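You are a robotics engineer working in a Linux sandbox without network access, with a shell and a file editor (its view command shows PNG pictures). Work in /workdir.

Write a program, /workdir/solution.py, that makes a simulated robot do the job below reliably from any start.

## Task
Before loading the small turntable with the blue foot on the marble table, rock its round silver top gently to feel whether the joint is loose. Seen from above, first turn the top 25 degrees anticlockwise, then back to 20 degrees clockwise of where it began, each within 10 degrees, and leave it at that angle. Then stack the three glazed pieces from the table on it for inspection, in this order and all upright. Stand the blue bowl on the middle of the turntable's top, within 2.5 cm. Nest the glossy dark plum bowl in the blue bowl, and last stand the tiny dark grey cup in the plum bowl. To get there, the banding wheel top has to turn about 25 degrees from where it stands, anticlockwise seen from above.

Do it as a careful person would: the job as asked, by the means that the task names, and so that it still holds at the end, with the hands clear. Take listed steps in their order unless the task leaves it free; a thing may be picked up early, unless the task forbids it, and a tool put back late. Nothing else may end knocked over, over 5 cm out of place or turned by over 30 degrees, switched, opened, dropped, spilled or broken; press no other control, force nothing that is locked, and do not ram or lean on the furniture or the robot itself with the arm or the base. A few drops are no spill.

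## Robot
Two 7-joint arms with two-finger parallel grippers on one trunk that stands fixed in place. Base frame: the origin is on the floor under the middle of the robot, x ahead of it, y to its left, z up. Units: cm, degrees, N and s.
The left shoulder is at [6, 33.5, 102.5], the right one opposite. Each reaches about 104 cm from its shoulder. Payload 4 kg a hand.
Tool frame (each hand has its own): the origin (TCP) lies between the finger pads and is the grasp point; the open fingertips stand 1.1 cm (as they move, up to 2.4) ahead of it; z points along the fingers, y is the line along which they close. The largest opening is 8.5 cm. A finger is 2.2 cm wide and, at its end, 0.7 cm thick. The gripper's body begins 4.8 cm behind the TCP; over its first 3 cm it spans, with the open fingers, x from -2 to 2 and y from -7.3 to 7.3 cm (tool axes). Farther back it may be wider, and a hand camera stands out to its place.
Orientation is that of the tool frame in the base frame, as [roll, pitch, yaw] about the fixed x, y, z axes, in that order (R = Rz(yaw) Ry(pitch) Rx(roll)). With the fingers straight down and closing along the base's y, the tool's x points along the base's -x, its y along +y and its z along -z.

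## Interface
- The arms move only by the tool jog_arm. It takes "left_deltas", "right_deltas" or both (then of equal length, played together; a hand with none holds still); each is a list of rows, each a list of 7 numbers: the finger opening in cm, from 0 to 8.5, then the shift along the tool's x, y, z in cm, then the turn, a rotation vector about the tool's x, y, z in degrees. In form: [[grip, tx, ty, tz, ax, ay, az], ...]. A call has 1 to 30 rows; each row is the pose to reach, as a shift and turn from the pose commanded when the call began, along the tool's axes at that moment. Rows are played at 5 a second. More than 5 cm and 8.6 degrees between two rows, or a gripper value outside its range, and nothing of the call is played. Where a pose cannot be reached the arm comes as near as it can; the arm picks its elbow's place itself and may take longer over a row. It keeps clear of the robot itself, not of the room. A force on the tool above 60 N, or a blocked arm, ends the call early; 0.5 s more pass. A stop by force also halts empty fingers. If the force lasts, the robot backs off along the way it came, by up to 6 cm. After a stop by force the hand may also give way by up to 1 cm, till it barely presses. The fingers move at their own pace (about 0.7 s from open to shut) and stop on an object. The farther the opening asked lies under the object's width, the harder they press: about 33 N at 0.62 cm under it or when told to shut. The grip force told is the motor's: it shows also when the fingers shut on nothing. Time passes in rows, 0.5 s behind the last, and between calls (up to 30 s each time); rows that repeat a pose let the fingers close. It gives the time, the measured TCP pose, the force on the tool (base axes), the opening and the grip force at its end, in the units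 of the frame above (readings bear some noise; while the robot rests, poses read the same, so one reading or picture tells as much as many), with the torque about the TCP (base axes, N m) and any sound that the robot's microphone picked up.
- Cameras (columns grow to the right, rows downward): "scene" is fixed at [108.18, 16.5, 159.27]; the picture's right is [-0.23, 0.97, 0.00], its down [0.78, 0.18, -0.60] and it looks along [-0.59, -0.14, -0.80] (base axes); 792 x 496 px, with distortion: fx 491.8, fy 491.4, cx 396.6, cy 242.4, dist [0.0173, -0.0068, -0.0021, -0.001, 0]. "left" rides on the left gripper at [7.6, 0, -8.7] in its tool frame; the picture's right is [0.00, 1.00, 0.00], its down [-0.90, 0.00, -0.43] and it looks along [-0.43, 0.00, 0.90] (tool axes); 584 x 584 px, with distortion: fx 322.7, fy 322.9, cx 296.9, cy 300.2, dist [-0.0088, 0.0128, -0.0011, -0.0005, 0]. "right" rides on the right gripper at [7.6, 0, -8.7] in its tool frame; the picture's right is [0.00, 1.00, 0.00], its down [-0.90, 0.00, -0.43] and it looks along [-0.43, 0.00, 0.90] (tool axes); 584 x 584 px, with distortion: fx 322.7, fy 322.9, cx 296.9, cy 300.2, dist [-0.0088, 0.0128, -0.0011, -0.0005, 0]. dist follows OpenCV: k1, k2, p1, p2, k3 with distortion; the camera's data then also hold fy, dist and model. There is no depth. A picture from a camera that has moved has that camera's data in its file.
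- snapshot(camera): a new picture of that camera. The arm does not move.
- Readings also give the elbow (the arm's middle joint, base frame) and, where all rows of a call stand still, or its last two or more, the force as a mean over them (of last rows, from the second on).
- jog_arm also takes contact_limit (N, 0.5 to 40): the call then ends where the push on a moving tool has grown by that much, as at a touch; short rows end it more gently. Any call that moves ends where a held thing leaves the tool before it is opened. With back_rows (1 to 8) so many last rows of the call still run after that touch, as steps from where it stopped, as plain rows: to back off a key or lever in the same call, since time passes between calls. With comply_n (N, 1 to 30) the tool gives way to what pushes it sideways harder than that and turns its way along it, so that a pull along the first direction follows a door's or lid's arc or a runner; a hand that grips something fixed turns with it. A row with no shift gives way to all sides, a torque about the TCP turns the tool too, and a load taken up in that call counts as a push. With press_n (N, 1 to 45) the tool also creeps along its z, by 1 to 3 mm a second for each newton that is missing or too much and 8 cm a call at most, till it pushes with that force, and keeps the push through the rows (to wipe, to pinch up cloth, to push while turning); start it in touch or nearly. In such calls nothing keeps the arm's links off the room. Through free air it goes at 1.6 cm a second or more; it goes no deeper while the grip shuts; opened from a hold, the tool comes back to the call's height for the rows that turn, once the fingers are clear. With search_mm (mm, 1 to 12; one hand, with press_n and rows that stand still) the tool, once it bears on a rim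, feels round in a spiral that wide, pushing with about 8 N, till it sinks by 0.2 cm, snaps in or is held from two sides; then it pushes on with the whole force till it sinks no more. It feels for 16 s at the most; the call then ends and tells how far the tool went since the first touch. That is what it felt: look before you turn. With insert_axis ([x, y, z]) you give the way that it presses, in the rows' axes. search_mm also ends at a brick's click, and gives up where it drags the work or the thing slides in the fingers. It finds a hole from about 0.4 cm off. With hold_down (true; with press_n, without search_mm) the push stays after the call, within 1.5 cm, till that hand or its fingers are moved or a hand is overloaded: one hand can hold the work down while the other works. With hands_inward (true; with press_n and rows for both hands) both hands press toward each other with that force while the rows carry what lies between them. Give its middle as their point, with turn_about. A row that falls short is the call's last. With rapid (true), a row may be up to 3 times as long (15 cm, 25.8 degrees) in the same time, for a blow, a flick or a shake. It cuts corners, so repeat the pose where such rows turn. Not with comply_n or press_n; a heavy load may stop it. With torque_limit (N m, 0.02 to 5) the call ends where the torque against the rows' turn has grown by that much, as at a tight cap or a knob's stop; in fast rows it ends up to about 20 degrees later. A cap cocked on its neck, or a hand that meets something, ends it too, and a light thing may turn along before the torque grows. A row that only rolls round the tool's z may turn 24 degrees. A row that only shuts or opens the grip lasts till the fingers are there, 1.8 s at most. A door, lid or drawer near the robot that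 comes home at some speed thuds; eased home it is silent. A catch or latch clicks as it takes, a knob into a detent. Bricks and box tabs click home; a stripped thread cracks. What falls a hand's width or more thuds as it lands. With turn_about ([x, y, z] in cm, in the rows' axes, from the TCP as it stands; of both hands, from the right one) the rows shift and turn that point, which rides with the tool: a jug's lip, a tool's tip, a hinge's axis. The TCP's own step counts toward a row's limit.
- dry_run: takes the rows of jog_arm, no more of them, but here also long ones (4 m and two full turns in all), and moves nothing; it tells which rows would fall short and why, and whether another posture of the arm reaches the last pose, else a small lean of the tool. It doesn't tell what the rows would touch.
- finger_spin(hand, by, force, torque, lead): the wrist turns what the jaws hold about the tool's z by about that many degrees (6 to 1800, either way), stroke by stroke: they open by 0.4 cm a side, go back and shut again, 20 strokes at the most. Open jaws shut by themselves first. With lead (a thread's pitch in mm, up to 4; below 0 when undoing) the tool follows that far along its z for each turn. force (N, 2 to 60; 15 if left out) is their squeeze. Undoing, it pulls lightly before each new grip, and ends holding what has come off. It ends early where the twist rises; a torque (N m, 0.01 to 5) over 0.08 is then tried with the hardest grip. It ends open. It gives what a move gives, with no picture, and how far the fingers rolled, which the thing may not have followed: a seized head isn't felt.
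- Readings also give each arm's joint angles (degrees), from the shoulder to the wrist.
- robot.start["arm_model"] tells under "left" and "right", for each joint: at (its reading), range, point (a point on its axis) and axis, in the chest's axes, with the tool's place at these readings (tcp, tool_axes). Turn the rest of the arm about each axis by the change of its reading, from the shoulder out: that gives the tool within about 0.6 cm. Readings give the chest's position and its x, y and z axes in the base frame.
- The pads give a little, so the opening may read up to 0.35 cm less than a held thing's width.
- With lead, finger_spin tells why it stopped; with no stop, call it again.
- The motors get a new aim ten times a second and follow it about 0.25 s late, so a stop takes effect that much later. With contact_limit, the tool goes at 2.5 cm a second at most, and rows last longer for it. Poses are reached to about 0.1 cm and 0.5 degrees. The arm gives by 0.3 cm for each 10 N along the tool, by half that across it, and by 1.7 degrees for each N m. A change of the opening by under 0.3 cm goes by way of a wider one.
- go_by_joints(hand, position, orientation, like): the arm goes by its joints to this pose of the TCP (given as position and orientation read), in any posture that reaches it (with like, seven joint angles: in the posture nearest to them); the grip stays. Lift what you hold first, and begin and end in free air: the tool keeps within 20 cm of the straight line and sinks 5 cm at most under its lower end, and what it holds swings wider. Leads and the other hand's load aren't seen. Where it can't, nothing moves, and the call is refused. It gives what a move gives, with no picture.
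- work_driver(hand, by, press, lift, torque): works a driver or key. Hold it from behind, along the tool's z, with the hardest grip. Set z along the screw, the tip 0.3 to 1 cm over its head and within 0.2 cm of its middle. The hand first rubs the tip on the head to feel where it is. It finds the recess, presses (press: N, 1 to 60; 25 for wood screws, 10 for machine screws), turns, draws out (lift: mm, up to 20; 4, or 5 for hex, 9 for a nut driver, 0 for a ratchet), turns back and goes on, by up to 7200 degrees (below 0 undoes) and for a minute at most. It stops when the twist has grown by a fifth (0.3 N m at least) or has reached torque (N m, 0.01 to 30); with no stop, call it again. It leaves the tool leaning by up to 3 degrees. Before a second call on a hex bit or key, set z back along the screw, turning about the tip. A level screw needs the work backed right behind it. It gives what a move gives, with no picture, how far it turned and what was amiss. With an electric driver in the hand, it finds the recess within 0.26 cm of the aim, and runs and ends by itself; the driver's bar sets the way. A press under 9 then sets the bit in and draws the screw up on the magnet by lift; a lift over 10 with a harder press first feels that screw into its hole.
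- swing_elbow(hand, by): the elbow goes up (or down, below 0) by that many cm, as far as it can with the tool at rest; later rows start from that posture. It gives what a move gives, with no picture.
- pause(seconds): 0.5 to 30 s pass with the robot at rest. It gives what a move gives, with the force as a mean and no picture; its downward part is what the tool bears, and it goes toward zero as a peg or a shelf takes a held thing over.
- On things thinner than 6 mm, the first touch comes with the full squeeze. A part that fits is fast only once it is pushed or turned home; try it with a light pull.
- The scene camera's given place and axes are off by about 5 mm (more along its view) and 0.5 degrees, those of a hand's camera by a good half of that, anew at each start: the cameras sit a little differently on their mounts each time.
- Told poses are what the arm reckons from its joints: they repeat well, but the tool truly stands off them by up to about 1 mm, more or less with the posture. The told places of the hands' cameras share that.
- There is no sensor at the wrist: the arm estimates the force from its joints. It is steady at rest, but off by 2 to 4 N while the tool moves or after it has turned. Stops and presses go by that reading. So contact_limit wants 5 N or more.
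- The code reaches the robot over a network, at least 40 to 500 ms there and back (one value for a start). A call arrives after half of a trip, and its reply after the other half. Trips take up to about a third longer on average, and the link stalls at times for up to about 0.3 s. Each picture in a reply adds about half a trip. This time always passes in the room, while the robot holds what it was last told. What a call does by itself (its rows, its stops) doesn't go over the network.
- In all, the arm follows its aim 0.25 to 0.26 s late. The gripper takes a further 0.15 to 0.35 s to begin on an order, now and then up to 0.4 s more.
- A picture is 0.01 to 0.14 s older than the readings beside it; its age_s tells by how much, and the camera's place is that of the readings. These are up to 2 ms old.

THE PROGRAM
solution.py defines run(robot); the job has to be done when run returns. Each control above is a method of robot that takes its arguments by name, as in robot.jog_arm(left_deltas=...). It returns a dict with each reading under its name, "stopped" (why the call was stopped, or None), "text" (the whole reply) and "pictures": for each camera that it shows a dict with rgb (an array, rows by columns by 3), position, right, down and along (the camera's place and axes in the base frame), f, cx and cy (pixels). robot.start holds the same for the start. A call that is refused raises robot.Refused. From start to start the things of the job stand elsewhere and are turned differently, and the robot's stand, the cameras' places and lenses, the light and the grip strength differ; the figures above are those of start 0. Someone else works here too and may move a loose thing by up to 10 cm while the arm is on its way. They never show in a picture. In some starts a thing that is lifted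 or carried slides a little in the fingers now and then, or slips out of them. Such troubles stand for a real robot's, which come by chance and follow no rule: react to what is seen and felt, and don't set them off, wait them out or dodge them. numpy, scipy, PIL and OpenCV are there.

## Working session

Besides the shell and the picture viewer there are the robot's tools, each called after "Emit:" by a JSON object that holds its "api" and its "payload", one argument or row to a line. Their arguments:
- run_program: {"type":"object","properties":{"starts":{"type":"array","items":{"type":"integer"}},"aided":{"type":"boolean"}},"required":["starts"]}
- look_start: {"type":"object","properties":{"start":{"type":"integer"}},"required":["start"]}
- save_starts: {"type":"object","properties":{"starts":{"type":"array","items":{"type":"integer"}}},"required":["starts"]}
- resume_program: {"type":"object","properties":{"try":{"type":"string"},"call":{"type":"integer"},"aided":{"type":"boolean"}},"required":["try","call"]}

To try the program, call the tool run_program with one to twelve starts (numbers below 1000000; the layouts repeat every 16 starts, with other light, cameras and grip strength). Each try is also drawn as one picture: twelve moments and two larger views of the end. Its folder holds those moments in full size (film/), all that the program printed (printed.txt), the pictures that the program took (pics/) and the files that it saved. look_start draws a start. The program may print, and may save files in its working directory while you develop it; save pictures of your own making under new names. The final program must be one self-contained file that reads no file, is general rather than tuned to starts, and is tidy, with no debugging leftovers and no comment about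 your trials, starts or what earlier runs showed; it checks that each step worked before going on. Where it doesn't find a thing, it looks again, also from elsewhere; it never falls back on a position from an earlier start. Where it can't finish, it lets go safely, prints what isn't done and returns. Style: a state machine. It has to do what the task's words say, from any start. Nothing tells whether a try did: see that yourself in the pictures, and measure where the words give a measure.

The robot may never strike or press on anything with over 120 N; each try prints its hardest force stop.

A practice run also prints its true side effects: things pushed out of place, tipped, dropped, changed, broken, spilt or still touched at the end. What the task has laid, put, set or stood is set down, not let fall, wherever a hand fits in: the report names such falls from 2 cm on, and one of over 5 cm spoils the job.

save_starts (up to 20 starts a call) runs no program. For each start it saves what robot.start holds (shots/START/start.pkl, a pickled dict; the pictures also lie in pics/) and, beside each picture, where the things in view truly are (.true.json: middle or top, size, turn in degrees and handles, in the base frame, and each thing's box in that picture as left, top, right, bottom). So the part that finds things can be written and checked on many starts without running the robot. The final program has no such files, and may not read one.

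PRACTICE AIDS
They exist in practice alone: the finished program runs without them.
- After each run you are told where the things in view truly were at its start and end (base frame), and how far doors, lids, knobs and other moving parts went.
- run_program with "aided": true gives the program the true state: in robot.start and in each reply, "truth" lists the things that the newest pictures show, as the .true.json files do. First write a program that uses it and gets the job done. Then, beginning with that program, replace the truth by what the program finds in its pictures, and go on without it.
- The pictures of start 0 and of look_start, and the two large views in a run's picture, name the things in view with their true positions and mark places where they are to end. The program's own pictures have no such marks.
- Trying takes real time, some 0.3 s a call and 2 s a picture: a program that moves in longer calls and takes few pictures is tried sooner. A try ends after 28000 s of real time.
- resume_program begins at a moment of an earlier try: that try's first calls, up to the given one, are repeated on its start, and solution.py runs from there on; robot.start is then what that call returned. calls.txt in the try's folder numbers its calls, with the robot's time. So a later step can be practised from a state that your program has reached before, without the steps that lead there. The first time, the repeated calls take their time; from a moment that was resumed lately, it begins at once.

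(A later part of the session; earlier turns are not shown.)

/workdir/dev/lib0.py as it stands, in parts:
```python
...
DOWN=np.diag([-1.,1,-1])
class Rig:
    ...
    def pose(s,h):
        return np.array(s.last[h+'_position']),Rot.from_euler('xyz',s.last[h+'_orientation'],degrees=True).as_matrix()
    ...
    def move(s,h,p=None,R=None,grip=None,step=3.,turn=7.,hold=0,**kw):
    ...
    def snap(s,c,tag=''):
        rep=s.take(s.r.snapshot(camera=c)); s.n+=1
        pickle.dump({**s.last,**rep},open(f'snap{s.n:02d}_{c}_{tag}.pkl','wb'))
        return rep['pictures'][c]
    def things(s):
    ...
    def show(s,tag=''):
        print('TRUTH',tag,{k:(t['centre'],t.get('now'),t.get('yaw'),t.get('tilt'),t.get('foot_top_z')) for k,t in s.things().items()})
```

View /workdir/v/m.png

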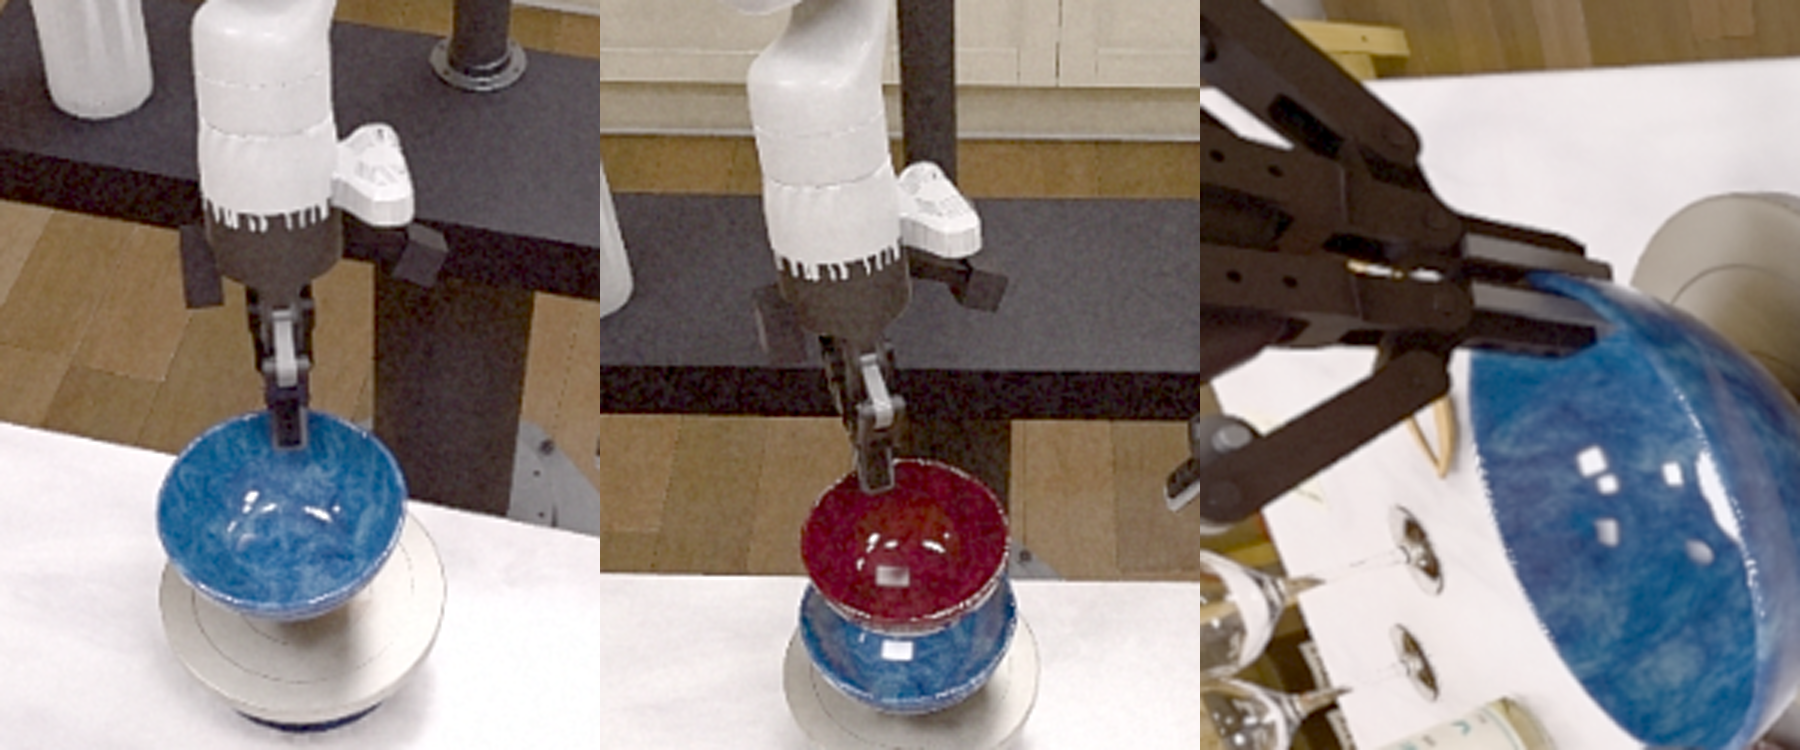

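```bash
cd /workdir; cat > dev/e3.py <<'EOF'
def rimR(az,tilt):
    u=np.array([np.cos(np.radians(az)),np.sin(np.radians(az)),0]); t=np.radians(tilt)
    z=u*np.sin(t)+np.array([0,0,-np.cos(t)]); y=u*np.cos(t)+np.array([0,0,np.sin(t)])
    return np.c_[np.cross(y,z),y,z],u
def run(robot):
    g=Rig(robot); T=g.things(); g.show()
    var=int(round(robot.start['left_position'][0]*100))%3
    print('VARIANT',var)
    c=np.array(T['top']['centre']); h='right'
    def mv(tag,*a,**k):
        rep=g.move(h,*a,**k); T=g.things(); p,R=g.pose(h); l=g.last
        s=f"{name}-{tag} t={l['time_s']} P={p} o={l[h+'_opening']} gf={l[h+'_gripper_force']} Fz={l[h+'_contact_force'][2]} W={T['top']['now'] if 'top' in T else None}"
        for k in('wheel','blue','plum','cup'):
            if k in T:
                v=(T[k]['centre'],T[k]['yaw'],T[k]['tilt'])
                if seen.get(k)!=v: s+=f" {k}={v}"
                seen[k]=v
        if name in T: s+=f" rel={(R.T@(T[name]['centre']-p)).round(1)}"
        print(s,(rep['stopped'] or '')[:110]); return rep
    seen={}
    for name,depth,tilt,H,base,r in [('blue',2.3,16,6.3,82.4,6.9),('plum',1.4,13,5.7,83.0,6.2)]:
        for _ in range(3):
            t=g.things()[name]; b=np.array(t['centre'])
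            az=20; R,u=rimR(az,tilt)
            off=-u*r+[0,0,H]-R[:,2]*(2.4-depth)
            P=np.array([b[0],b[1],76])+off
            mv('look',P-R[:,2]*16,R,grip=4)
            mv('look2',P-R[:,2]*10,R,grip=4)
            mv('pre',P-R[:,2]*4,R)
            if np.linalg.norm(np.array(g.things()[name]['centre'])-b)<0.3: break
        mv('at',P,R,step=1)
        mv('shut',grip=0,hold=3)
        mv('lift',P+[0,0,2],R,step=.5)
        cc=c if name=='blue' else np.array(g.things()['blue']['centre'])
        Q=np.array([cc[0],cc[1],base])+off
        up=2 if name=='blue' else 7.5
        mv('up',[P[0],P[1],Q[2]+up],R,step=2)
        mv('over',Q+[0,0,up],R,step=2)
        if g.last[h+'_opening']<0.1: g.snap('scene'); print('LOST'); return
        t=g.things()[name]; Q[:2]+=cc[:2]-t['centre'][:2]
        mv('low',Q+[0,0,2],R,step=1)
        t=g.things()[name]; p,_=g.pose(h)
        if name=='blue':
            mv('down',p+[0,0,85.55+0.15-t['centre'][2]],R,step=.3)
            mv('open',grip=3,hold=3)
        else:
            z=88.7+2.4+0.3
            if var==0:
                mv('down',[p[0],p[1],z],R,step=.3); mv('open',grip=4,hold=3)
            if var==1:
                R2,_=rimR(az,tilt+4); m=np.array(t['centre']); p2=m+R2@R.T@(p-m)
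                mv('down',[p2[0],p2[1],z],R2,step=.3); mv('open',grip=4,hold=3)
            if var==2:
                p2=p+u*0.3
                mv('down',[p2[0],p2[1],z],R,step=.3); mv('open',grip=4,hold=3)
        p,R=g.pose(h)
        mv('out',p-R[:,2]*8,step=1)
    mv('home',[45,-25,103],R)
    h='left'; name='cup'
    if 'cup' not in g.things(): return
    for _ in range(3):
        b=np.array(g.things()['cup']['centre'])
        mv('look',[b[0],b[1],96],DOWN,grip=7); mv('look2',[b[0],b[1],90],DOWN)
        mv('pre',[b[0],b[1],84],DOWN)
        if np.linalg.norm(np.array(g.things()['cup']['centre'])-b)<0.3: break
    mv('at',[b[0],b[1],79.8],DOWN,step=1)
    mv('shut',grip=3.8,hold=3)
    mv('lift',[b[0],b[1],82],DOWN,step=1)
    mv('up',[b[0],b[1],95],DOWN,step=2); mv('over',[c[0],c[1],95],DOWN,step=2)
    if g.last[h+'_opening']<4: g.snap('scene'); print('LOST'); return
    cc=np.array(g.things()['plum']['centre'])
    mv('low',[cc[0],cc[1],89],DOWN,step=1);  mv('down',[cc[0],cc[1],86.8],DOWN,step=.15,contact_limit=5)
    mv('open',grip=5.8,hold=3); mv('out',[cc[0],cc[1],96],DOWN,step=1)
EOF
cat dev/lib0.py dev/e3.py > solution.py
```

```text
(no output)
```

Emit:
{"api": "run_program", "payload": {
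  "starts": [2,4,5,6,7,8],
  "aided": true
}}

```text
start 2: the program ran to its end; ended at 77 s after 37 calls; force stops 0; side effects: none; picture: runs/004_start2/film.png
truly, at the start (base frame, cm): banding wheel top middle [50.0, 1.0, 81.7], turned to 90.0 degrees (shut 0.0, open 360.0); glazed bowl middle [62.0, -30.2, 79.1], turned -91.0 degrees; banding wheel plate top [50.0, 1.0, 82.4], turned 180.0 degrees; glazed bowl middle [77.2, -11.1, 78.8], turned 137.0 degrees; glazed bowl top [62.0, -30.2, 76.6], turned -91.0 degrees; glazed cup middle [53.9, 40.4, 78.3], turned -14.0 degrees; plum bowl top [77.2, -11.1, 76.6], turned 137.0 degrees; stirring stick middle [72.9, 22.0, 85.3], turned -177.0 degrees; glaze brush middle [72.1, 23.0, 85.4], turned -174.0 degrees; glaze jar lid middle [73.0, 37.0, 84.4], turned -90.0 degrees; calliper leg middle [47.9, -39.7, 76.6], turned to 0.0 degrees (shut 0.0, open 60.0); calliper wing nut middle [40.5, -42.0, 77.4], turned to 0.0 degrees (shut 0.0, open 180.0); banding wheel middle [50.0, 1.0, 78.1], turned 90.0 degrees; brush beaker middle [75.0, 23.0, 80.8], turned -180.0 degrees; glaze jar middle [73.0, 37.0, 80.4], turned -90.0 degrees; wooden callipers middle [49.3, -43.8, 76.9], turned -180.0 degrees
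truly, at the end (base frame, cm): banding wheel top middle [50.0, 1.0, 81.7], turned to 88.4 degrees (shut 0.0, open 360.0); glazed bowl middle [50.0, 1.0, 85.6], turned -95.0 degrees; banding wheel plate top [50.0, 1.0, 82.4], turned 178.0 degrees; glazed bowl middle [49.7, 0.9, 86.1], turned 143.0 degrees; glazed bowl top [50.0, 1.0, 83.0], turned -95.0 degrees; glazed cup middle [49.7, 0.9, 86.2], turned -12.0 degrees; plum bowl top [49.5, 0.9, 83.9], turned 143.0 degrees; banding wheel middle [50.0, 1.0, 78.1], turned 90.0 degrees; calliper leg middle [47.9, -39.7, 76.6], turned to 0.0 degrees (shut 0.0, open 60.0); calliper wing nut middle [40.5, -42.0, 77.4], turned to 0.0 degrees (shut 0.0, open 180.0); wooden callipers middle [49.3, -43.8, 76.9], turned -180.0 degrees; stirring stick middle [72.9, 22.0, 85.3], turned -177.0 degrees; glaze brush middle [72.1, 23.0, 85.4], turned -174.0 degrees; brush beaker middle [75.0, 23.0, 80.8], turned -180.0 degrees; wine glass middle [67.0, -51.0, 85.7], turned -180.0 degrees; white wine bottle middle [80.0, -41.0, 90.8], turned -100.0 degrees
truly, parts that move: banding wheel top turns from 0 (shut) to 360 (open) degrees: 90 at the start, 88.4 to 90.6 on the way, 88.4 at the end; calliper leg turns from 0 (shut) to 60 (open) degrees: 0 at the start, 0 to 0 on the way, 0 at the end; calliper wing nut turns from 0 (shut) to 180 (open) degrees: 0 at the start, 0 to 0 on the way, 0 at the end
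4.0, 0) rel=[0.6 5.3 5.1] 
plum-lift t=34.9 P=[ 71.15 -13.22  84.63] o=0.48 gf=19.6 Fz=-3.2 W=90.6 plum=([76.8, -10.5, 80.5], 144.0, 3) rel=[0.6 5.2 5.4] 
plum-up t=37.0 P=[ 71.15 -13.31  97.17] o=0.48 gf=18.8 Fz=-3.7 W=90.6 plum=([76.8, -10.6, 93.0], 144.0, 4) rel=[0.6 5.2 5.4] 
plum-over t=40.7 P=[43.98 -1.18 97.06] o=0.48 gf=18.6 Fz=-1.6 W=90.6 plum=([49.7, 1.5, 93.0], 144.0, 3) rel=[0.6 5.2 5.4] 
plum-low t=42.7 P=[44.3  -1.65 91.64] o=0.48 gf=19.0 Fz=-3.3 W=90.6 plum=([50.0, 1.0, 87.5], 144.0, 3) rel=[0.6 5.2 5.5] 
plum-down t=43.6 P=[44.22 -1.61 91.4 ] o=0.48 gf=19.0 Fz=-2.3 W=90.6 plum=([49.9, 1.1, 87.2], 144.0, 4) rel=[0.6 5.2 5.5] 
plum-open t=45.8 P=[44.24 -1.61 91.4 ] o=4.0 gf=0.0 Fz=-1.5 W=90.4 blue=([50.0, 1.0, 85.6], -93.0, 0) plum=([49.7, 0.9, 86.1], 145.0, 6) rel=[0.5 4.7 6.5] 
plum-out t=48.1 P=[42.6  -2.32 99.25] o=4.0 gf=0.1 Fz=-1.7 W=90.4 rel=[ 0.6  4.6 14.6] 
plum-home t=50.7 P=[ 45.03 -25.   102.98] o=4.0 gf=0.1 Fz=0.8 W=90.4 rel=[22.7  9.1 19.5] 
cup-look t=52.8 P=[53.89 40.4  96.05] o=7.04 gf=0.0 Fz=0.9 W=90.4 rel=[-0.   0.  17.7] 
cup-look2 t=54.1 P=[53.9  40.38 89.93] o=7.04 gf=0.1 Fz=0.5 W=90.4 rel=[ 0.  -0.  11.6] 
cup-pre t=55.2 P=[53.87 40.46 84.05] o=7.04 gf=0.0 Fz=0.4 W=90.4 rel=[-0.  -0.1  5.7] 
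cup-at t=57.0 P=[53.94 40.38 79.79] o=7.04 gf=0.0 Fz=-0.1 W=90.4 rel=[0.  0.  1.5] 
cup-shut t=58.9 P=[53.92 40.38 79.76] o=4.76 gf=17.3 Fz=-0.2 W=90.4 cup=([53.9, 40.3, 78.3], -13.0, 0) rel=[ 0.  -0.1  1.5] 
cup-lift t=60.3 P=[53.89 40.4  82.01] o=4.76 gf=17.2 Fz=-1.2 W=90.4 cup=([53.9, 40.3, 80.6], -13.0, 0) rel=[-0.  -0.1  1.4] 
cup-up t=62.4 P=[53.86 40.43 95.06] o=4.76 gf=18.1 Fz=-0.4 W=90.4 cup=([53.9, 40.4, 93.6], -13.0, 0) rel=[-0.  -0.   1.5] 
cup-over t=67.2 P=[49.99  1.05 94.76] o=4.76 gf=17.5 Fz=-2.7 W=90.4 cup=([49.9, 0.9, 93.3], -13.0, 1) rel=[ 0.1 -0.2  1.5] 
cup-low t=69.1 P=[49.65  0.81 89.06] o=4.76 gf=17.9 Fz=-0.6 W=90.4 cup=([49.6, 0.7, 87.6], -13.0, 0) rel=[ 0.  -0.1  1.5] 
cup-down t=72.5 P=[49.84  0.89 87.73] o=4.76 gf=17.2 Fz=0.8 W=88.7 blue=([50.0, 1.0, 85.6], -94.0, 0) plum=([49.7, 0.9, 86.1], 143.0, 6) cup=([49.7, 0.8, 86.3], -13.0, 4) rel=[ 0.1 -0.1  1.4] stopped in row 13 (left hand): the force on the tool changed by as much as was asked; the commanded pose now l
cup-open t=74.4 P=[49.71  0.95 87.72] o=5.76 gf=0.0 Fz=0.9 W=88.4 blue=([50.0, 1.0, 85.6], -95.0, 0) cup=([49.7, 0.9, 86.2], -12.0, 6) rel=[ 0.  -0.1  1.5] 
cup-out t=77.0 P=[49.73  0.91 95.98] o=5.76 gf=0.1 Fz=-0.3 W=88.4 rel=[-0.   0.   9.8]

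start 4: the program ran to its end; ended at 78 s after 43 calls; force stops 0; side effects: none; picture: runs/004_start4/film.png
truly, at the start (base frame, cm): banding wheel top middle [55.0, 6.0, 81.7], turned to 90.0 degrees (shut 0.0, open 360.0); glazed bowl middle [54.4, -24.0, 79.1], turned -92.0 degrees; banding wheel plate top [55.0, 6.0, 82.4], turned 180.0 degrees; glazed bowl middle [76.8, -8.0, 78.8], turned 43.0 degrees; glazed bowl top [54.4, -24.0, 76.6], turned -92.0 degrees; glazed cup middle [51.7, 43.9, 78.3], turned -2.0 degrees; plum bowl top [76.8, -8.0, 76.6], turned 43.0 degrees; banding wheel middle [55.0, 6.0, 78.1], turned 90.0 degrees; stirring stick middle [77.9, 27.0, 85.3], turned -177.0 degrees; glaze brush middle [77.1, 28.0, 85.4], turned -174.0 degrees; glaze jar lid middle [78.0, 42.0, 84.4], turned -90.0 degrees; calliper wing nut middle [45.5, -37.0, 77.4], turned to 0.0 degrees (shut 0.0, open 180.0); calliper leg middle [52.9, -34.7, 76.6], turned to 0.0 degrees (shut 0.0, open 60.0); brush beaker middle [80.0, 28.0, 80.8], turned 180.0 degrees; glaze jar middle [78.0, 42.0, 80.4], turned -90.0 degrees; wooden callipers middle [54.3, -38.8, 76.9], turned 180.0 degrees
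truly, at the end (base frame, cm): banding wheel top middle [55.0, 6.0, 81.7], turned to 89.7 degrees (shut 0.0, open 360.0); glazed bowl middle [55.2, 6.0, 85.6], turned -94.0 degrees; banding wheel plate top [55.0, 6.0, 82.4], turned 180.0 degrees; glazed bowl middle [55.2, 6.0, 85.9], turned 38.0 degrees; glazed bowl top [55.2, 6.0, 83.0], turned -94.0 degrees; glazed cup middle [55.3, 6.0, 86.0], turned 0.0 degrees; plum bowl top [55.2, 6.0, 83.6], turned 38.0 degrees; banding wheel middle [55.0, 6.0, 78.1], turned 90.0 degrees; calliper wing nut middle [45.5, -37.0, 77.4], turned to 0.0 degrees (shut 0.0, open 180.0); calliper leg middle [52.9, -34.7, 76.6], turned to 0.0 degrees (shut 0.0, open 60.0); wooden callipers middle [54.3, -38.8, 76.9], turned 180.0 degrees; stirring stick middle [77.9, 27.0, 85.3], turned -177.0 degrees; glaze brush middle [77.1, 28.0, 85.4], turned -174.0 degrees; brush beaker middle [80.0, 28.0, 80.8], turned 180.0 degrees; wine glass middle [72.0, -46.0, 85.7], turned 180.0 degrees; rubber stamp middle [51.0, -55.0, 79.5], turned -90.0 degrees
truly, parts that move: banding wheel top turns from 0 (shut) to 360 (open) degrees: 90 at the start, 89.7 to 90.7 on the way, 89.7 at the end; calliper wing nut turns from 0 (shut) to 180 (open) degrees: 0 at the start, 0 to 0 on the way, 0 at the end; calliper leg turns from 0 (shut) to 60 (open) degrees: 0 at the start, 0 to 0 on the way, 0 at the end
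[ 70.82 -10.19  82.68] o=0.36 gf=29.3 Fz=5.1 W=90.7 plum=([76.8, -8.4, 78.9], 38.0, 1) rel=[-0.3  5.2  5.1] 
plum-lift t=40.0 P=[ 70.65 -10.2   84.62] o=0.36 gf=29.4 Fz=0.6 W=90.7 plum=([76.6, -8.4, 80.7], 39.0, 2) rel=[-0.4  5.2  5.2] 
plum-up t=42.2 P=[ 70.79 -10.26  97.16] o=0.36 gf=29.1 Fz=1.8 W=90.7 plum=([76.8, -8.5, 93.3], 38.0, 2) rel=[-0.4  5.2  5.2] 
plum-over t=45.5 P=[49.01  3.73 97.24] o=0.36 gf=29.3 Fz=0.9 W=90.7 plum=([55.0, 5.5, 93.3], 39.0, 2) rel=[-0.4  5.2  5.3] 
plum-low t=47.3 P=[49.1   4.31 91.56] o=0.36 gf=29.4 Fz=2.8 W=90.7 plum=([55.1, 6.1, 87.7], 39.0, 2) rel=[-0.4  5.2  5.2] 
plum-down t=48.3 P=[49.09  4.32 91.42] o=0.36 gf=29.4 Fz=2.3 W=90.7 plum=([55.1, 6.0, 87.5], 38.0, 1) rel=[-0.4  5.2  5.2] 
plum-open t=50.4 P=[49.13  4.35 91.47] o=4.0 gf=0.1 Fz=4.5 W=90.6 blue=([55.2, 6.0, 85.6], -93.0, 0) plum=([55.2, 6.0, 85.9], 39.0, 0) rel=[-0.5  4.8  6.9] 
plum-out t=52.6 P=[47.42  3.78 99.28] o=4.0 gf=0.1 Fz=2.1 W=90.6 rel=[-0.5  4.8 14.9] 
plum-home t=55.3 P=[ 44.98 -25.12 103.03] o=4.0 gf=0.0 Fz=3.1 W=90.6 rel=[25.8 15.7 21.3] 
cup-look t=57.3 P=[51.69 43.91 95.99] o=7.04 gf=0.0 Fz=1.6 W=90.6 rel=[-0.  -0.  17.7] 
cup-look2 t=58.3 P=[51.74 43.91 90.01] o=7.04 gf=0.1 Fz=1.2 W=90.6 rel=[ 0.  -0.  11.7] 
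cup-pre t=59.6 P=[51.67 43.82 83.99] o=7.04 gf=0.1 Fz=1.9 W=90.6 rel=[-0.   0.1  5.7] 
cup-at t=61.2 P=[51.67 43.92 79.83] o=7.04 gf=0.0 Fz=2.1 W=90.6 rel=[-0.  -0.   1.5] 
cup-shut t=63.2 P=[51.7  43.96 79.87] o=4.55 gf=31.7 Fz=1.4 W=90.6 cup=([51.7, 44.0, 78.3], -2.0, 0) rel=[0.  0.  1.6] 
cup-lift t=64.5 P=[51.68 43.9  81.98] o=4.52 gf=31.4 Fz=0.5 W=90.6 cup=([51.8, 43.8, 78.7], 0.0, 5) rel=[-0.1 -0.1  3.3] 
cup-up t=66.5 P=[51.69 43.97 94.98] o=4.52 gf=31.7 Fz=-0.4 W=90.6 cup=([51.8, 43.8, 91.8], 1.0, 5) rel=[-0.1 -0.1  3.2] 
cup-over t=71.2 P=[54.96  6.04 94.98] o=4.48 gf=30.1 Fz=-1.4 W=90.6 cup=([55.0, 6.1, 91.6], 0.0, 0) rel=[-0.   0.   3.4] 
cup-low t=73.0 P=[55.13  5.91 89.37] o=4.48 gf=29.6 Fz=7.2 W=90.5 cup=([55.2, 5.9, 86.0], 0.0, 0) rel=[-0.1 -0.   3.4] 
cup-down t=74.3 P=[55.08  5.9  89.38] o=4.48 gf=30.1 Fz=-0.1 W=90.2 plum=([55.2, 6.0, 85.9], 38.0, 0) rel=[-0.1  0.   3.4] stopped in row 3 (left hand): the force on the tool changed by as much as was asked; the commanded pose now li
cup-open t=76.2 P=[55.22  5.92 89.39] o=5.8 gf=0.1 Fz=-1.7 W=89.7 blue=([55.2, 6.0, 85.6], -94.0, 0) cup=([55.3, 6.0, 86.0], 0.0, 0) rel=[-0.1  0.1  3.4] 
cup-out t=78.2 P=[55.1   5.99 96.04] o=5.8 gf=0.0 Fz=-1.0 W=89.7 rel=[-0.2  0.1 10. ]

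start 5: the program ran to its end; ended at 85 s after 37 calls; force stops 0; side effects: none; picture: runs/004_start5/film.png
truly, at the start (base frame, cm): banding wheel top middle [55.0, -4.0, 81.7], turned to 90.0 degrees (shut 0.0, open 360.0); glazed bowl middle [65.7, -31.6, 79.1], turned -170.0 degrees; banding wheel plate top [55.0, -4.0, 82.4], turned 180.0 degrees; glazed bowl middle [85.2, -21.9, 78.8], turned 56.0 degrees; glazed bowl top [65.7, -31.6, 76.6], turned -170.0 degrees; glazed cup middle [62.3, 29.5, 78.3], turned -58.0 degrees; plum bowl top [85.2, -21.9, 76.6], turned 56.0 degrees; calliper wing nut middle [45.5, -47.0, 77.4], turned to 0.0 degrees (shut 0.0, open 180.0); calliper leg middle [52.9, -44.7, 76.6], turned to 0.0 degrees (shut 0.0, open 60.0); wooden callipers middle [54.3, -48.8, 76.9], turned 180.0 degrees; banding wheel middle [55.0, -4.0, 78.1], turned 90.0 degrees; wine glass middle [72.0, -56.0, 85.7], turned 180.0 degrees; stirring stick middle [77.9, 17.0, 85.3], turned -177.0 degrees; lid middle [85.0, -46.0, 104.7], turned -100.0 degrees; glaze brush middle [77.1, 18.0, 85.4], turned -174.0 degrees
truly, at the end (base frame, cm): banding wheel top middle [55.0, -4.0, 81.7], turned to 92.1 degrees (shut 0.0, open 360.0); glazed bowl middle [55.1, -3.9, 85.6], turned -175.0 degrees; banding wheel plate top [55.0, -4.0, 82.4], turned -178.0 degrees; glazed bowl middle [54.9, -4.0, 86.1], turned 56.0 degrees; glazed bowl top [55.1, -3.9, 83.0], turned -175.0 degrees; glazed cup middle [55.0, -4.1, 86.2], turned -58.0 degrees; plum bowl top [54.7, -4.0, 83.9], turned 56.0 degrees; banding wheel middle [55.0, -4.0, 78.1], turned 90.0 degrees; stirring stick middle [77.9, 17.0, 85.3], turned -177.0 degrees; calliper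 wing nut middle [45.5, -47.0, 77.4], turned to 0.0 degrees (shut 0.0, open 180.0); calliper leg middle [52.9, -44.7, 76.6], turned to 0.0 degrees (shut 0.0, open 60.0); glaze brush middle [77.1, 18.0, 85.4], turned -174.0 degrees; wooden callipers middle [54.3, -48.8, 76.9], turned 180.0 degrees; brush beaker middle [80.0, 18.0, 80.8], turned 180.0 degrees; tapered wooden rib middle [92.4, 4.1, 77.2], turned -163.0 degrees; bamboo box middle [92.9, 4.5, 77.6], turned -168.0 degrees
truly, parts that move: banding wheel top turns from 0 (shut) to 360 (open) degrees: 90 at the start, 90 to 92.1 on the way, 92.1 at the end; calliper wing nut turns from 0 (shut) to 180 (open) degrees: 0 at the start, 0 to 0 on the way, 0 at the end; calliper leg turns from 0 (shut) to 60 (open) degrees: 0 at the start, 0 to 0 on the way, 0 at the end
1.9 rel=[-0.   5.4  5.2] 
plum-shut t=35.9 P=[ 79.2  -24.11  82.7 ] o=0.76 gf=23.2 Fz=-0.6 W=91.9 plum=([85.2, -21.9, 78.9], 57.0, 0) rel=[0.  5.4 5.1] 
plum-lift t=37.8 P=[ 79.1  -24.14  84.66] o=0.76 gf=23.8 Fz=-4.1 W=91.9 plum=([85.0, -21.9, 80.7], 57.0, 1) rel=[0.1 5.3 5.3] 
plum-up t=40.1 P=[ 79.12 -24.11  97.21] o=0.76 gf=23.7 Fz=-4.0 W=91.9 plum=([85.0, -21.9, 93.2], 57.0, 1) rel=[0.  5.2 5.3] 
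plum-over t=44.6 P=[49.06 -6.11 97.17] o=0.76 gf=24.0 Fz=-4.4 W=91.9 plum=([55.0, -3.9, 93.2], 57.0, 1) rel=[0.  5.3 5.3] 
plum-low t=46.9 P=[48.85 -6.03 91.64] o=0.76 gf=24.0 Fz=-2.4 W=91.9 plum=([54.8, -3.9, 87.6], 57.0, 2) rel=[-0.   5.3  5.3] 
plum-down t=48.2 P=[48.65 -6.18 91.47] o=0.76 gf=24.1 Fz=-4.1 W=91.9 plum=([54.8, -3.9, 87.9], 57.0, 3) rel=[0.  5.2 5.3] 
plum-open t=50.6 P=[48.66 -6.18 91.45] o=3.99 gf=0.1 Fz=-1.9 W=92.1 blue=([55.1, -3.9, 85.6], -175.0, 0) plum=([54.9, -4.0, 86.1], 56.0, 4) rel=[-0.1  4.7  7.1] 
plum-out t=53.3 P=[46.41 -6.96 99.13] o=3.99 gf=0.1 Fz=-2.0 W=92.1 rel=[-0.2  4.7 15.1] 
plum-home t=55.7 P=[ 44.96 -24.99 102.92] o=3.99 gf=0.0 Fz=-1.3 W=92.1 rel=[16.2 10.9 21. ] 
cup-look t=58.8 P=[62.26 29.61 96.02] o=7.03 gf=0.0 Fz=-0.1 W=92.1 rel=[-0.1 -0.  17.7] 
cup-look2 t=60.4 P=[62.33 29.48 89.95] o=7.03 gf=0.1 Fz=-0.3 W=92.1 rel=[ 0.  -0.1 11.6] 
cup-pre t=61.7 P=[62.39 29.5  84.01] o=7.03 gf=0.0 Fz=1.1 W=92.1 rel=[0.1 0.  5.7] 
cup-at t=63.6 P=[62.24 29.49 79.82] o=7.03 gf=0.0 Fz=0.8 W=92.1 rel=[-0.1  0.   1.5] 
cup-shut t=66.0 P=[62.23 29.5  79.84] o=4.75 gf=19.8 Fz=0.8 W=92.1 rel=[-0.1  0.   1.5] 
cup-lift t=67.5 P=[62.25 29.54 82.05] o=4.75 gf=20.1 Fz=-1.0 W=92.1 cup=([62.3, 29.6, 80.5], -58.0, 0) rel=[-0.   0.1  1.5] 
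cup-up t=69.8 P=[62.35 29.44 94.93] o=4.75 gf=20.1 Fz=0.2 W=92.1 cup=([62.4, 29.5, 93.4], -58.0, 1) rel=[-0.1  0.   1.5] 
cup-over t=74.5 P=[55.13 -4.04 95.15] o=4.75 gf=20.2 Fz=-0.5 W=92.1 cup=([55.2, -4.0, 93.6], -57.0, 0) rel=[-0.1  0.1  1.5] 
cup-low t=76.8 P=[54.94 -3.92 88.99] o=4.75 gf=19.7 Fz=0.7 W=92.1 cup=([55.0, -3.9, 87.5], -57.0, 0) rel=[-0.1  0.   1.5] 
cup-down t=80.3 P=[54.85 -4.07 87.75] o=4.75 gf=20.1 Fz=-1.1 W=92.1 cup=([55.0, -4.0, 86.2], -57.0, 2) rel=[-0.1  0.1  1.6] stopped in row 13 (left hand): the force on the tool changed by as much as was asked; the commanded pose now l
cup-open t=82.5 P=[54.86 -4.08 87.76] o=5.78 gf=0.1 Fz=-0.4 W=92.1 cup=([55.0, -4.1, 86.2], -58.0, 4) rel=[-0.1 -0.   1.6] 
cup-out t=85.2 P=[54.85 -4.01 96.01] o=5.78 gf=0.0 Fz=-0.2 W=92.1 rel=[-0.2 -0.1  9.8]

start 6: the program ran to its end; ended at 82 s after 37 calls; force stops 0; side effects: none; picture: runs/004_start6/film.png
truly, at the start (base frame, cm): banding wheel top middle [55.0, -4.0, 81.7], turned to 90.0 degrees (shut 0.0, open 360.0); glazed bowl middle [62.4, -34.1, 79.1], turned -6.0 degrees; banding wheel plate top [55.0, -4.0, 82.4], turned 180.0 degrees; glazed bowl middle [83.7, -12.1, 78.8], turned -132.0 degrees; glazed bowl top [62.4, -34.1, 76.6], turned -6.0 degrees; glazed cup middle [56.3, 32.9, 78.3], turned 157.0 degrees; plum bowl top [83.7, -12.1, 76.6], turned -132.0 degrees; banding wheel middle [55.0, -4.0, 78.1], turned 90.0 degrees; stirring stick middle [77.9, 17.0, 85.3], turned -177.0 degrees; glaze brush middle [77.1, 18.0, 85.4], turned -174.0 degrees; calliper wing nut middle [45.5, -47.0, 77.4], turned to 0.0 degrees (shut 0.0, open 180.0); calliper leg middle [52.9, -44.7, 76.6], turned to 0.0 degrees (shut 0.0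, open 60.0)
truly, at the end (base frame, cm): banding wheel top middle [55.0, -4.0, 81.7], turned to 83.3 degrees (shut 0.0, open 360.0); glazed bowl middle [55.3, -4.3, 85.6], turned -7.0 degrees; banding wheel plate top [55.0, -4.0, 82.4], turned 173.0 degrees; glazed bowl middle [55.2, -4.3, 85.9], turned -143.0 degrees; glazed bowl top [55.3, -4.3, 83.0], turned -7.0 degrees; glazed cup middle [55.2, -4.3, 86.0], turned 152.0 degrees; plum bowl top [55.2, -4.3, 83.6], turned -143.0 degrees; banding wheel middle [55.0, -4.0, 78.1], turned 90.0 degrees; stirring stick middle [77.9, 17.0, 85.3], turned -177.0 degrees; calliper wing nut middle [45.5, -47.0, 77.4], turned to 0.0 degrees (shut 0.0, open 180.0); calliper leg middle [52.9, -44.7, 76.6], turned to 0.0 degrees (shut 0.0, open 60.0); glaze brush middle [77.1, 18.0, 85.4], turned -174.0 degrees; brush beaker middle [80.0, 18.0, 80.8], turned -180.0 degrees; wooden callipers middle [54.3, -48.8, 76.9], turned -180.0 degrees; tapered wooden rib middle [92.4, 4.2, 77.2], turned -163.0 degrees; bamboo box middle [92.9, 4.5, 77.6], turned -168.0 degrees
truly, parts that move: banding wheel top turns from 0 (shut) to 360 (open) degrees: 90 at the start, 82.9 to 90 on the way, 83.3 at the end; calliper wing nut turns from 0 (shut) to 180 (open) degrees: 0 at the start, 0 to 0 on the way, 0 at the end; calliper leg turns from 0 (shut) to 60 (open) degrees: 0 at the start, 0 to 0 on the way, 0 at the end
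36.0, 1) rel=[-0.5  5.4  5.2] 
plum-lift t=37.2 P=[ 77.65 -14.36  84.68] o=0.56 gf=40.2 Fz=-4.1 W=82.9 plum=([83.8, -12.7, 80.8], -137.0, 1) rel=[-0.5  5.3  5.2] 
plum-up t=39.6 P=[ 77.69 -14.31  97.07] o=0.56 gf=40.3 Fz=-2.4 W=82.9 plum=([83.8, -12.6, 93.2], -137.0, 1) rel=[-0.5  5.3  5.2] 
plum-over t=43.5 P=[49.3  -6.54 97.23] o=0.56 gf=40.2 Fz=-2.6 W=82.9 plum=([55.4, -4.8, 93.3], -137.0, 1) rel=[-0.5  5.3  5.3] 
plum-low t=45.5 P=[49.17 -6.   91.62] o=0.43 gf=38.0 Fz=-2.6 W=82.9 plum=([55.3, -4.3, 87.5], -140.0, 3) rel=[-0.5  5.2  5.4] 
plum-down t=46.6 P=[49.14 -5.98 91.47] o=0.43 gf=37.9 Fz=-2.4 W=82.9 plum=([55.3, -4.3, 87.4], -140.0, 3) rel=[-0.5  5.3  5.4] 
plum-open t=48.9 P=[49.15 -5.97 91.45] o=4.0 gf=0.0 Fz=-1.5 W=83.3 plum=([55.2, -4.3, 85.9], -143.0, 0) rel=[-0.5  4.8  6.8] 
plum-out t=51.5 P=[47.38 -6.6  99.23] o=4.0 gf=0.1 Fz=-1.9 W=83.3 rel=[-0.4  4.9 14.8] 
plum-home t=53.8 P=[ 45.02 -25.   103.  ] o=4.0 gf=0.1 Fz=-2.5 W=83.3 rel=[16.  12.3 20.4] 
cup-look t=56.6 P=[56.33 32.95 95.98] o=7.04 gf=0.0 Fz=4.0 W=83.3 rel=[ 0.  -0.  17.7] 
cup-look2 t=57.8 P=[56.24 32.87 90.01] o=7.04 gf=0.0 Fz=1.6 W=83.3 rel=[-0.1  0.  11.7] 
cup-pre t=59.4 P=[56.28 32.9  83.97] o=7.04 gf=0.1 Fz=2.1 W=83.3 rel=[-0.   0.   5.7] 
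cup-at t=61.3 P=[56.31 32.91 79.75] o=7.04 gf=0.0 Fz=2.3 W=83.3 rel=[ 0.  -0.   1.5] 
cup-shut t=63.9 P=[56.31 32.92 79.79] o=4.75 gf=32.9 Fz=2.3 W=83.3 rel=[ 0.  -0.   1.5] 
cup-lift t=65.3 P=[56.31 32.92 82.04] o=4.75 gf=33.2 Fz=0.8 W=83.3 cup=([56.3, 32.9, 80.6], 157.0, 0) rel=[ 0.  -0.   1.4] 
cup-up t=67.5 P=[56.27 32.84 95.03] o=4.75 gf=32.9 Fz=-0.6 W=83.3 cup=([56.3, 32.8, 93.2], 156.0, 1) rel=[-0.  -0.   1.8] 
cup-over t=72.2 P=[55.07 -4.02 94.93] o=4.72 gf=39.3 Fz=0.5 W=83.3 cup=([55.1, -4.0, 93.0], 152.0, 1) rel=[-0.   0.   1.9] 
cup-low t=74.3 P=[55.22 -4.32 88.96] o=4.72 gf=39.6 Fz=0.7 W=83.3 cup=([55.3, -4.3, 87.1], 152.0, 1) rel=[-0.1  0.   1.9] 
cup-down t=77.6 P=[55.25 -4.33 87.88] o=4.72 gf=39.0 Fz=-0.2 W=84.0 blue=([55.3, -4.3, 85.6], -6.0, 0) plum=([55.2, -4.3, 85.9], -142.0, 0) cup=([55.3, -4.3, 86.0], 152.0, 1) rel=[-0.   0.   1.9] stopped in row 13 (left hand): the force on the tool changed by as much as was asked; the commanded pose now l
cup-open t=79.6 P=[55.15 -4.22 87.87] o=5.8 gf=0.0 Fz=0.3 W=83.3 blue=([55.3, -4.3, 85.6], -7.0, 0) plum=([55.2, -4.3, 85.9], -143.0, 0) cup=([55.2, -4.3, 86.0], 152.0, 0) rel=[-0.  -0.1  1.9] 
cup-out t=82.3 P=[55.23 -4.3  95.99] o=5.8 gf=0.0 Fz=-1.4 W=83.3 rel=[ 0.  0. 10.]

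start 7: the program ran to its end; ended at 75 s after 37 calls; force stops 0; side effects: none; picture: runs/004_start7/film.png
truly, at the start (base frame, cm): banding wheel top middle [55.0, 1.0, 81.7], turned to 90.0 degrees (shut 0.0, open 360.0); glazed bowl middle [48.2, -28.0, 79.1], turned -83.0 degrees; banding wheel plate top [55.0, 1.0, 82.4], turned 180.0 degrees; glazed bowl middle [67.9, -16.1, 78.8], turned -5.0 degrees; glazed bowl top [48.2, -28.0, 76.6], turned -83.0 degrees; glazed cup middle [54.2, 31.8, 78.3], turned -112.0 degrees; plum bowl top [67.9, -16.1, 76.6], turned -5.0 degrees; calliper wing nut middle [45.5, -42.0, 77.4], turned to 0.0 degrees (shut 0.0, open 180.0); calliper leg middle [52.9, -39.7, 76.6], turned to 0.0 degrees (shut 0.0, open 60.0); wooden callipers middle [54.3, -43.8, 76.9], turned 180.0 degrees; banding wheel middle [55.0, 1.0, 78.1], turned 90.0 degrees; wine glass middle [72.0, -51.0, 85.7], turned 180.0 degrees; stirring stick middle [77.9, 22.0, 85.3], turned -177.0 degrees; glaze brush middle [77.1, 23.0, 85.4], turned -174.0 degrees; rubber stamp middle [51.0, -60.0, 79.5], turned -90.0 degrees
truly, at the end (base frame, cm): banding wheel top middle [55.0, 1.0, 81.7], turned to 88.4 degrees (shut 0.0, open 360.0); glazed bowl middle [54.8, 0.9, 85.6], turned -79.0 degrees; banding wheel plate top [55.0, 1.0, 82.4], turned 178.0 degrees; glazed bowl middle [54.7, 0.9, 85.9], turned -2.0 degrees; glazed bowl top [54.8, 0.9, 83.0], turned -79.0 degrees; glazed cup middle [54.7, 0.8, 86.0], turned -111.0 degrees; plum bowl top [54.7, 0.9, 83.6], turned -2.0 degrees; banding wheel middle [55.0, 1.0, 78.1], turned 90.0 degrees; calliper wing nut middle [45.5, -42.0, 77.4], turned to 0.0 degrees (shut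 0.0, open 180.0); calliper leg middle [52.9, -39.7, 76.6], turned to 0.0 degrees (shut 0.0, open 60.0); stirring stick middle [77.9, 22.0, 85.3], turned -177.0 degrees; wooden callipers middle [54.3, -43.8, 76.9], turned 180.0 degrees; glaze brush middle [77.1, 23.0, 85.4], turned -174.0 degrees; brush beaker middle [80.0, 23.0, 80.8], turned 180.0 degrees; wine glass middle [72.0, -51.0, 85.7], turned 180.0 degrees; tapered wooden rib middle [92.4, 9.1, 77.2], turned -163.0 degrees
truly, parts that move: banding wheel top turns from 0 (shut) to 360 (open) degrees: 90 at the start, 88.4 to 90 on the way, 88.4 at the end; calliper wing nut turns from 0 (shut) to 180 (open) degrees: 0 at the start, 0 to 0 on the way, 0 at the end; calliper leg turns from 0 (shut) to 60 (open) degrees: 0 at the start, 0 to 0 on the way, 0 at the end
8.31  82.56] o=4.0 gf=0.0 Fz=5.9 W=88.9 rel=[0.  5.4 5.1] 
plum-shut t=32.9 P=[ 61.9  -18.32  82.65] o=0.37 gf=32.5 Fz=6.8 W=88.9 plum=([67.7, -15.6, 78.9], 1.0, 2) rel=[0.6 5.4 5.1] 
plum-lift t=34.6 P=[ 61.88 -18.29  84.63] o=0.37 gf=32.1 Fz=1.3 W=88.9 plum=([67.6, -15.6, 80.8], 2.0, 3) rel=[0.5 5.3 5.1] 
plum-up t=36.8 P=[ 61.78 -18.27  97.19] o=0.37 gf=33.0 Fz=2.7 W=88.9 plum=([67.5, -15.6, 93.3], 2.0, 2) rel=[0.6 5.2 5.2] 
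plum-over t=39.6 P=[48.75 -1.25 97.15] o=0.37 gf=32.7 Fz=3.6 W=88.9 plum=([54.5, 1.4, 93.3], 2.0, 3) rel=[0.5 5.3 5.2] 
plum-low t=41.5 P=[49.04 -1.83 91.53] o=0.37 gf=33.0 Fz=5.8 W=88.9 plum=([54.7, 0.9, 87.7], 2.0, 3) rel=[0.6 5.2 5.1] 
plum-down t=42.5 P=[49.04 -1.84 91.48] o=0.37 gf=32.9 Fz=5.7 W=88.9 plum=([54.7, 0.8, 87.6], 2.0, 3) rel=[0.6 5.2 5.2] 
plum-open t=44.6 P=[49.05 -1.85 91.46] o=4.0 gf=0.0 Fz=6.1 W=88.8 plum=([54.7, 0.9, 85.9], -1.0, 0) rel=[0.6 4.9 6.8] 
plum-out t=46.9 P=[47.41 -2.47 99.28] o=4.0 gf=0.1 Fz=4.4 W=88.8 rel=[ 0.6  4.8 14.8] 
plum-home t=49.2 P=[ 45.08 -24.98 103.04] o=4.0 gf=0.1 Fz=6.9 W=88.8 rel=[20.9 13.6 20.9] 
cup-look t=51.6 P=[54.22 31.83 95.98] o=7.04 gf=0.2 Fz=0.7 W=88.8 rel=[-0.  -0.  17.7] 
cup-look2 t=52.7 P=[54.17 31.77 89.95] o=7.04 gf=0.0 Fz=1.3 W=88.8 rel=[-0.1  0.  11.6] 
cup-pre t=53.8 P=[54.27 31.78 84.09] o=7.04 gf=0.1 Fz=1.4 W=88.8 rel=[0.1 0.1 5.8] 
cup-at t=55.6 P=[54.19 31.8  79.77] o=7.04 gf=0.0 Fz=0.6 W=88.8 rel=[-0.   0.   1.5] 
cup-shut t=57.7 P=[54.18 31.81 79.81] o=4.59 gf=31.4 Fz=0.9 W=88.8 cup=([54.2, 31.7, 78.3], -112.0, 0) rel=[-0.  -0.1  1.5] 
cup-lift t=59.1 P=[54.21 31.8  82.  ] o=4.59 gf=32.0 Fz=-0.5 W=88.8 cup=([54.2, 31.7, 80.5], -112.0, 0) rel=[ 0.  -0.1  1.5] 
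cup-up t=61.2 P=[54.18 31.82 94.95] o=4.59 gf=31.8 Fz=-1.9 W=88.8 cup=([54.2, 31.7, 93.5], -111.0, 0) rel=[-0.  -0.1  1.4] 
cup-over t=65.1 P=[55.05  0.98 95.02] o=4.59 gf=32.2 Fz=-0.2 W=88.8 cup=([55.0, 0.9, 93.6], -111.0, 1) rel=[ 0.1 -0.1  1.4] 
cup-low t=67.2 P=[54.64  0.94 88.98] o=4.59 gf=31.7 Fz=0.6 W=88.8 cup=([54.6, 0.8, 87.5], -111.0, 1) rel=[ 0.  -0.1  1.5] 
cup-down t=70.7 P=[54.76  0.86 87.43] o=4.59 gf=31.4 Fz=2.0 W=88.4 plum=([54.7, 0.9, 85.9], -2.0, 0) cup=([54.7, 0.8, 86.0], -111.0, 0) rel=[ 0.1 -0.1  1.4] stopped in row 14 (left hand): the force on the tool changed by as much as was asked; the commanded pose now l
cup-open t=72.8 P=[54.75  0.86 87.43] o=5.8 gf=0.0 Fz=0.9 W=88.4 rel=[ 0.  -0.1  1.4] 
cup-out t=75.3 P=[54.64  0.86 95.98] o=5.8 gf=0.0 Fz=-1.4 W=88.4 rel=[-0.1 -0.1 10. ]

start 8: the program ran to its end; ended at 88 s after 43 calls; force stops 0; side effects: none; picture: runs/004_start8/film.png
truly, at the start (base frame, cm): banding wheel top middle [60.0, 6.0, 81.7], turned to 90.0 degrees (shut 0.0, open 360.0); glazed bowl middle [65.7, -26.5, 79.1], turned -96.0 degrees; banding wheel plate top [60.0, 6.0, 82.4], turned 180.0 degrees; glazed bowl middle [85.1, -4.4, 78.8], turned -41.0 degrees; glazed bowl top [65.7, -26.5, 76.6], turned -96.0 degrees; glazed cup middle [66.0, 32.1, 78.3], turned -3.0 degrees; plum bowl top [85.1, -4.4, 76.6], turned -41.0 degrees; calliper wing nut middle [50.5, -37.0, 77.4], turned to 0.0 degrees (shut 0.0, open 180.0); calliper leg middle [57.9, -34.7, 76.6], turned to 0.0 degrees (shut 0.0, open 60.0); wooden callipers middle [59.3, -38.8, 76.9], turned 180.0 degrees; banding wheel middle [60.0, 6.0, 78.1], turned 90.0 degrees; stirring stick middle [82.9, 27.0, 85.3], turned -177.0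 degrees; wine glass middle [77.0, -46.0, 85.7], turned 180.0 degrees; glaze brush middle [82.1, 28.0, 85.4], turned -174.0 degrees; rubber stamp middle [56.0, -55.0, 79.5], turned -90.0 degrees; lid middle [90.0, -36.0, 104.7], turned -100.0 degrees
truly, at the end (base frame, cm): banding wheel top middle [60.0, 6.0, 81.7], turned to 90.2 degrees (shut 0.0, open 360.0); glazed bowl middle [60.0, 6.1, 85.6], turned -105.0 degrees; banding wheel plate top [60.0, 6.0, 82.4], turned -180.0 degrees; glazed bowl middle [59.9, 5.9, 85.9], turned -34.0 degrees; glazed bowl top [60.0, 6.1, 83.0], turned -105.0 degrees; glazed cup middle [59.9, 5.9, 86.0], turned -1.0 degrees; plum bowl top [59.9, 5.9, 83.6], turned -34.0 degrees; banding wheel middle [60.0, 6.0, 78.1], turned 90.0 degrees; calliper wing nut middle [50.5, -37.0, 77.4], turned to 0.0 degrees (shut 0.0, open 180.0); calliper leg middle [57.9, -34.7, 76.6], turned to 0.0 degrees (shut 0.0, open 60.0); wooden callipers middle [59.3, -38.8, 76.9], turned 180.0 degrees; stirring stick middle [82.9, 27.0, 85.3], turned -177.0 degrees; glaze brush middle [82.1, 28.0, 85.4], turned -174.0 degrees; brush beaker middle [85.0, 28.0, 80.8], turned 180.0 degrees; rubber stamp middle [56.0, -55.0, 79.5], turned -90.0 degrees; wine glass middle [77.0, -46.0, 85.7], turned 180.0 degrees
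truly, parts that move: banding wheel top turns from 0 (shut) to 360 (open) degrees: 90 at the start, 89.6 to 90.3 on the way, 90.2 at the end; calliper wing nut turns from 0 (shut) to 180 (open) degrees: 0 at the start, 0 to 0 on the way, 0 at the end; calliper leg turns from 0 (shut) to 60 (open) degrees: 0 at the start, 0 to 0 on the way, 0 at the end
0 P=[54.07  3.38 91.31] o=0.39 gf=18.5 Fz=-1.7 W=90.1 plum=([60.0, 6.1, 87.7], -35.0, 3) rel=[0.5 5.2 5.4] 
plum-open t=47.9 P=[54.14  3.43 91.37] o=4.0 gf=0.1 Fz=-1.3 W=89.6 blue=([60.0, 6.1, 85.6], -105.0, 0) plum=([59.9, 5.9, 85.9], -35.0, 0) rel=[0.4 4.4 7.1] 
plum-out t=50.3 P=[51.9   2.64 99.04] o=4.0 gf=0.0 Fz=-0.3 W=89.6 rel=[ 0.3  4.4 15.1] 
plum-home t=53.0 P=[ 44.99 -25.07 103.03] o=4.0 gf=0.1 Fz=0.7 W=89.6 rel=[24.  18.3 23.7] 
cup-look t=55.4 P=[65.94 32.16 95.98] o=7.04 gf=0.1 Fz=-0.2 W=89.6 rel=[-0.1 -0.  17.7] 
cup-look2 t=56.6 P=[66.05 32.14 89.99] o=7.04 gf=0.1 Fz=2.5 W=89.6 rel=[ 0.  -0.  11.7] 
cup-pre t=57.7 P=[66.06 32.05 84.09] o=7.04 gf=0.0 Fz=1.7 W=89.6 cup=([62.1, 33.2, 78.3], -3.0, 0) rel=[4.  1.1 5.8] 
cup-look t=59.5 P=[61.97 33.14 95.99] o=7.04 gf=0.1 Fz=-1.2 W=89.6 cup=([59.9, 33.7, 78.3], -4.0, 0) rel=[ 2.1  0.6 17.7] 
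cup-look2 t=60.7 P=[62.15 33.23 89.88] o=7.04 gf=0.1 Fz=0.9 W=89.6 rel=[ 2.3  0.5 11.6] 
cup-pre t=61.8 P=[62.11 33.22 84.08] o=7.04 gf=0.2 Fz=1.5 W=89.6 rel=[2.2 0.5 5.8] 
cup-look t=63.6 P=[59.93 33.71 95.98] o=7.04 gf=0.0 Fz=-0.7 W=89.6 rel=[-0.  -0.  17.7] 
cup-look2 t=65.0 P=[59.86 33.71 89.98] o=7.04 gf=0.0 Fz=-0.5 W=89.6 rel=[-0.  -0.  11.7] 
cup-pre t=66.2 P=[59.91 33.7  84.09] o=7.04 gf=0.1 Fz=-0.7 W=89.6 rel=[ 0.  -0.   5.8] 
cup-at t=67.9 P=[59.92 33.65 79.67] o=7.04 gf=0.0 Fz=1.8 W=89.6 rel=[0.  0.  1.4] 
cup-shut t=70.1 P=[59.92 33.68 79.77] o=4.6 gf=17.1 Fz=3.4 W=89.6 cup=([59.9, 33.7, 78.3], -3.0, 0) rel=[0.  0.  1.5] 
cup-lift t=71.5 P=[59.86 33.71 81.98] o=4.6 gf=17.2 Fz=-2.3 W=89.6 cup=([59.9, 33.7, 80.5], -3.0, 0) rel=[-0.  -0.   1.5] 
cup-up t=73.6 P=[59.93 33.73 94.99] o=4.6 gf=17.7 Fz=-0.8 W=89.6 cup=([59.9, 33.7, 93.5], -3.0, 0) rel=[ 0.  -0.   1.5] 
cup-over t=77.2 P=[59.95  6.08 94.95] o=4.55 gf=16.5 Fz=-0.4 W=89.6 cup=([60.0, 6.1, 93.5], -1.0, 0) rel=[-0.   0.   1.5] 
cup-low t=79.2 P=[59.91  5.84 88.98] o=4.55 gf=15.9 Fz=-0.1 W=89.6 cup=([59.9, 5.8, 87.5], -1.0, 0) rel=[-0.  -0.   1.5] 
cup-down t=83.0 P=[59.95  5.86 87.44] o=4.55 gf=16.0 Fz=-0.5 W=90.3 blue=([60.0, 6.1, 85.6], -104.0, 0) plum=([59.9, 5.9, 85.9], -34.0, 0) cup=([59.9, 5.9, 86.0], -1.0, 0) rel=[0.1 0.  1.4] stopped in row 15 (left hand): the force on the tool changed by as much as was asked; the commanded pose now l
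cup-open t=85.0 P=[59.91  5.87 87.43] o=5.8 gf=0.1 Fz=-0.4 W=90.2 blue=([60.0, 6.1, 85.6], -105.0, 0) rel=[0.  0.  1.4] 
cup-out t=87.5 P=[59.82  5.93 95.99] o=5.8 gf=0.1 Fz=-2.1 W=90.2 rel=[-0. -0. 10.]
```

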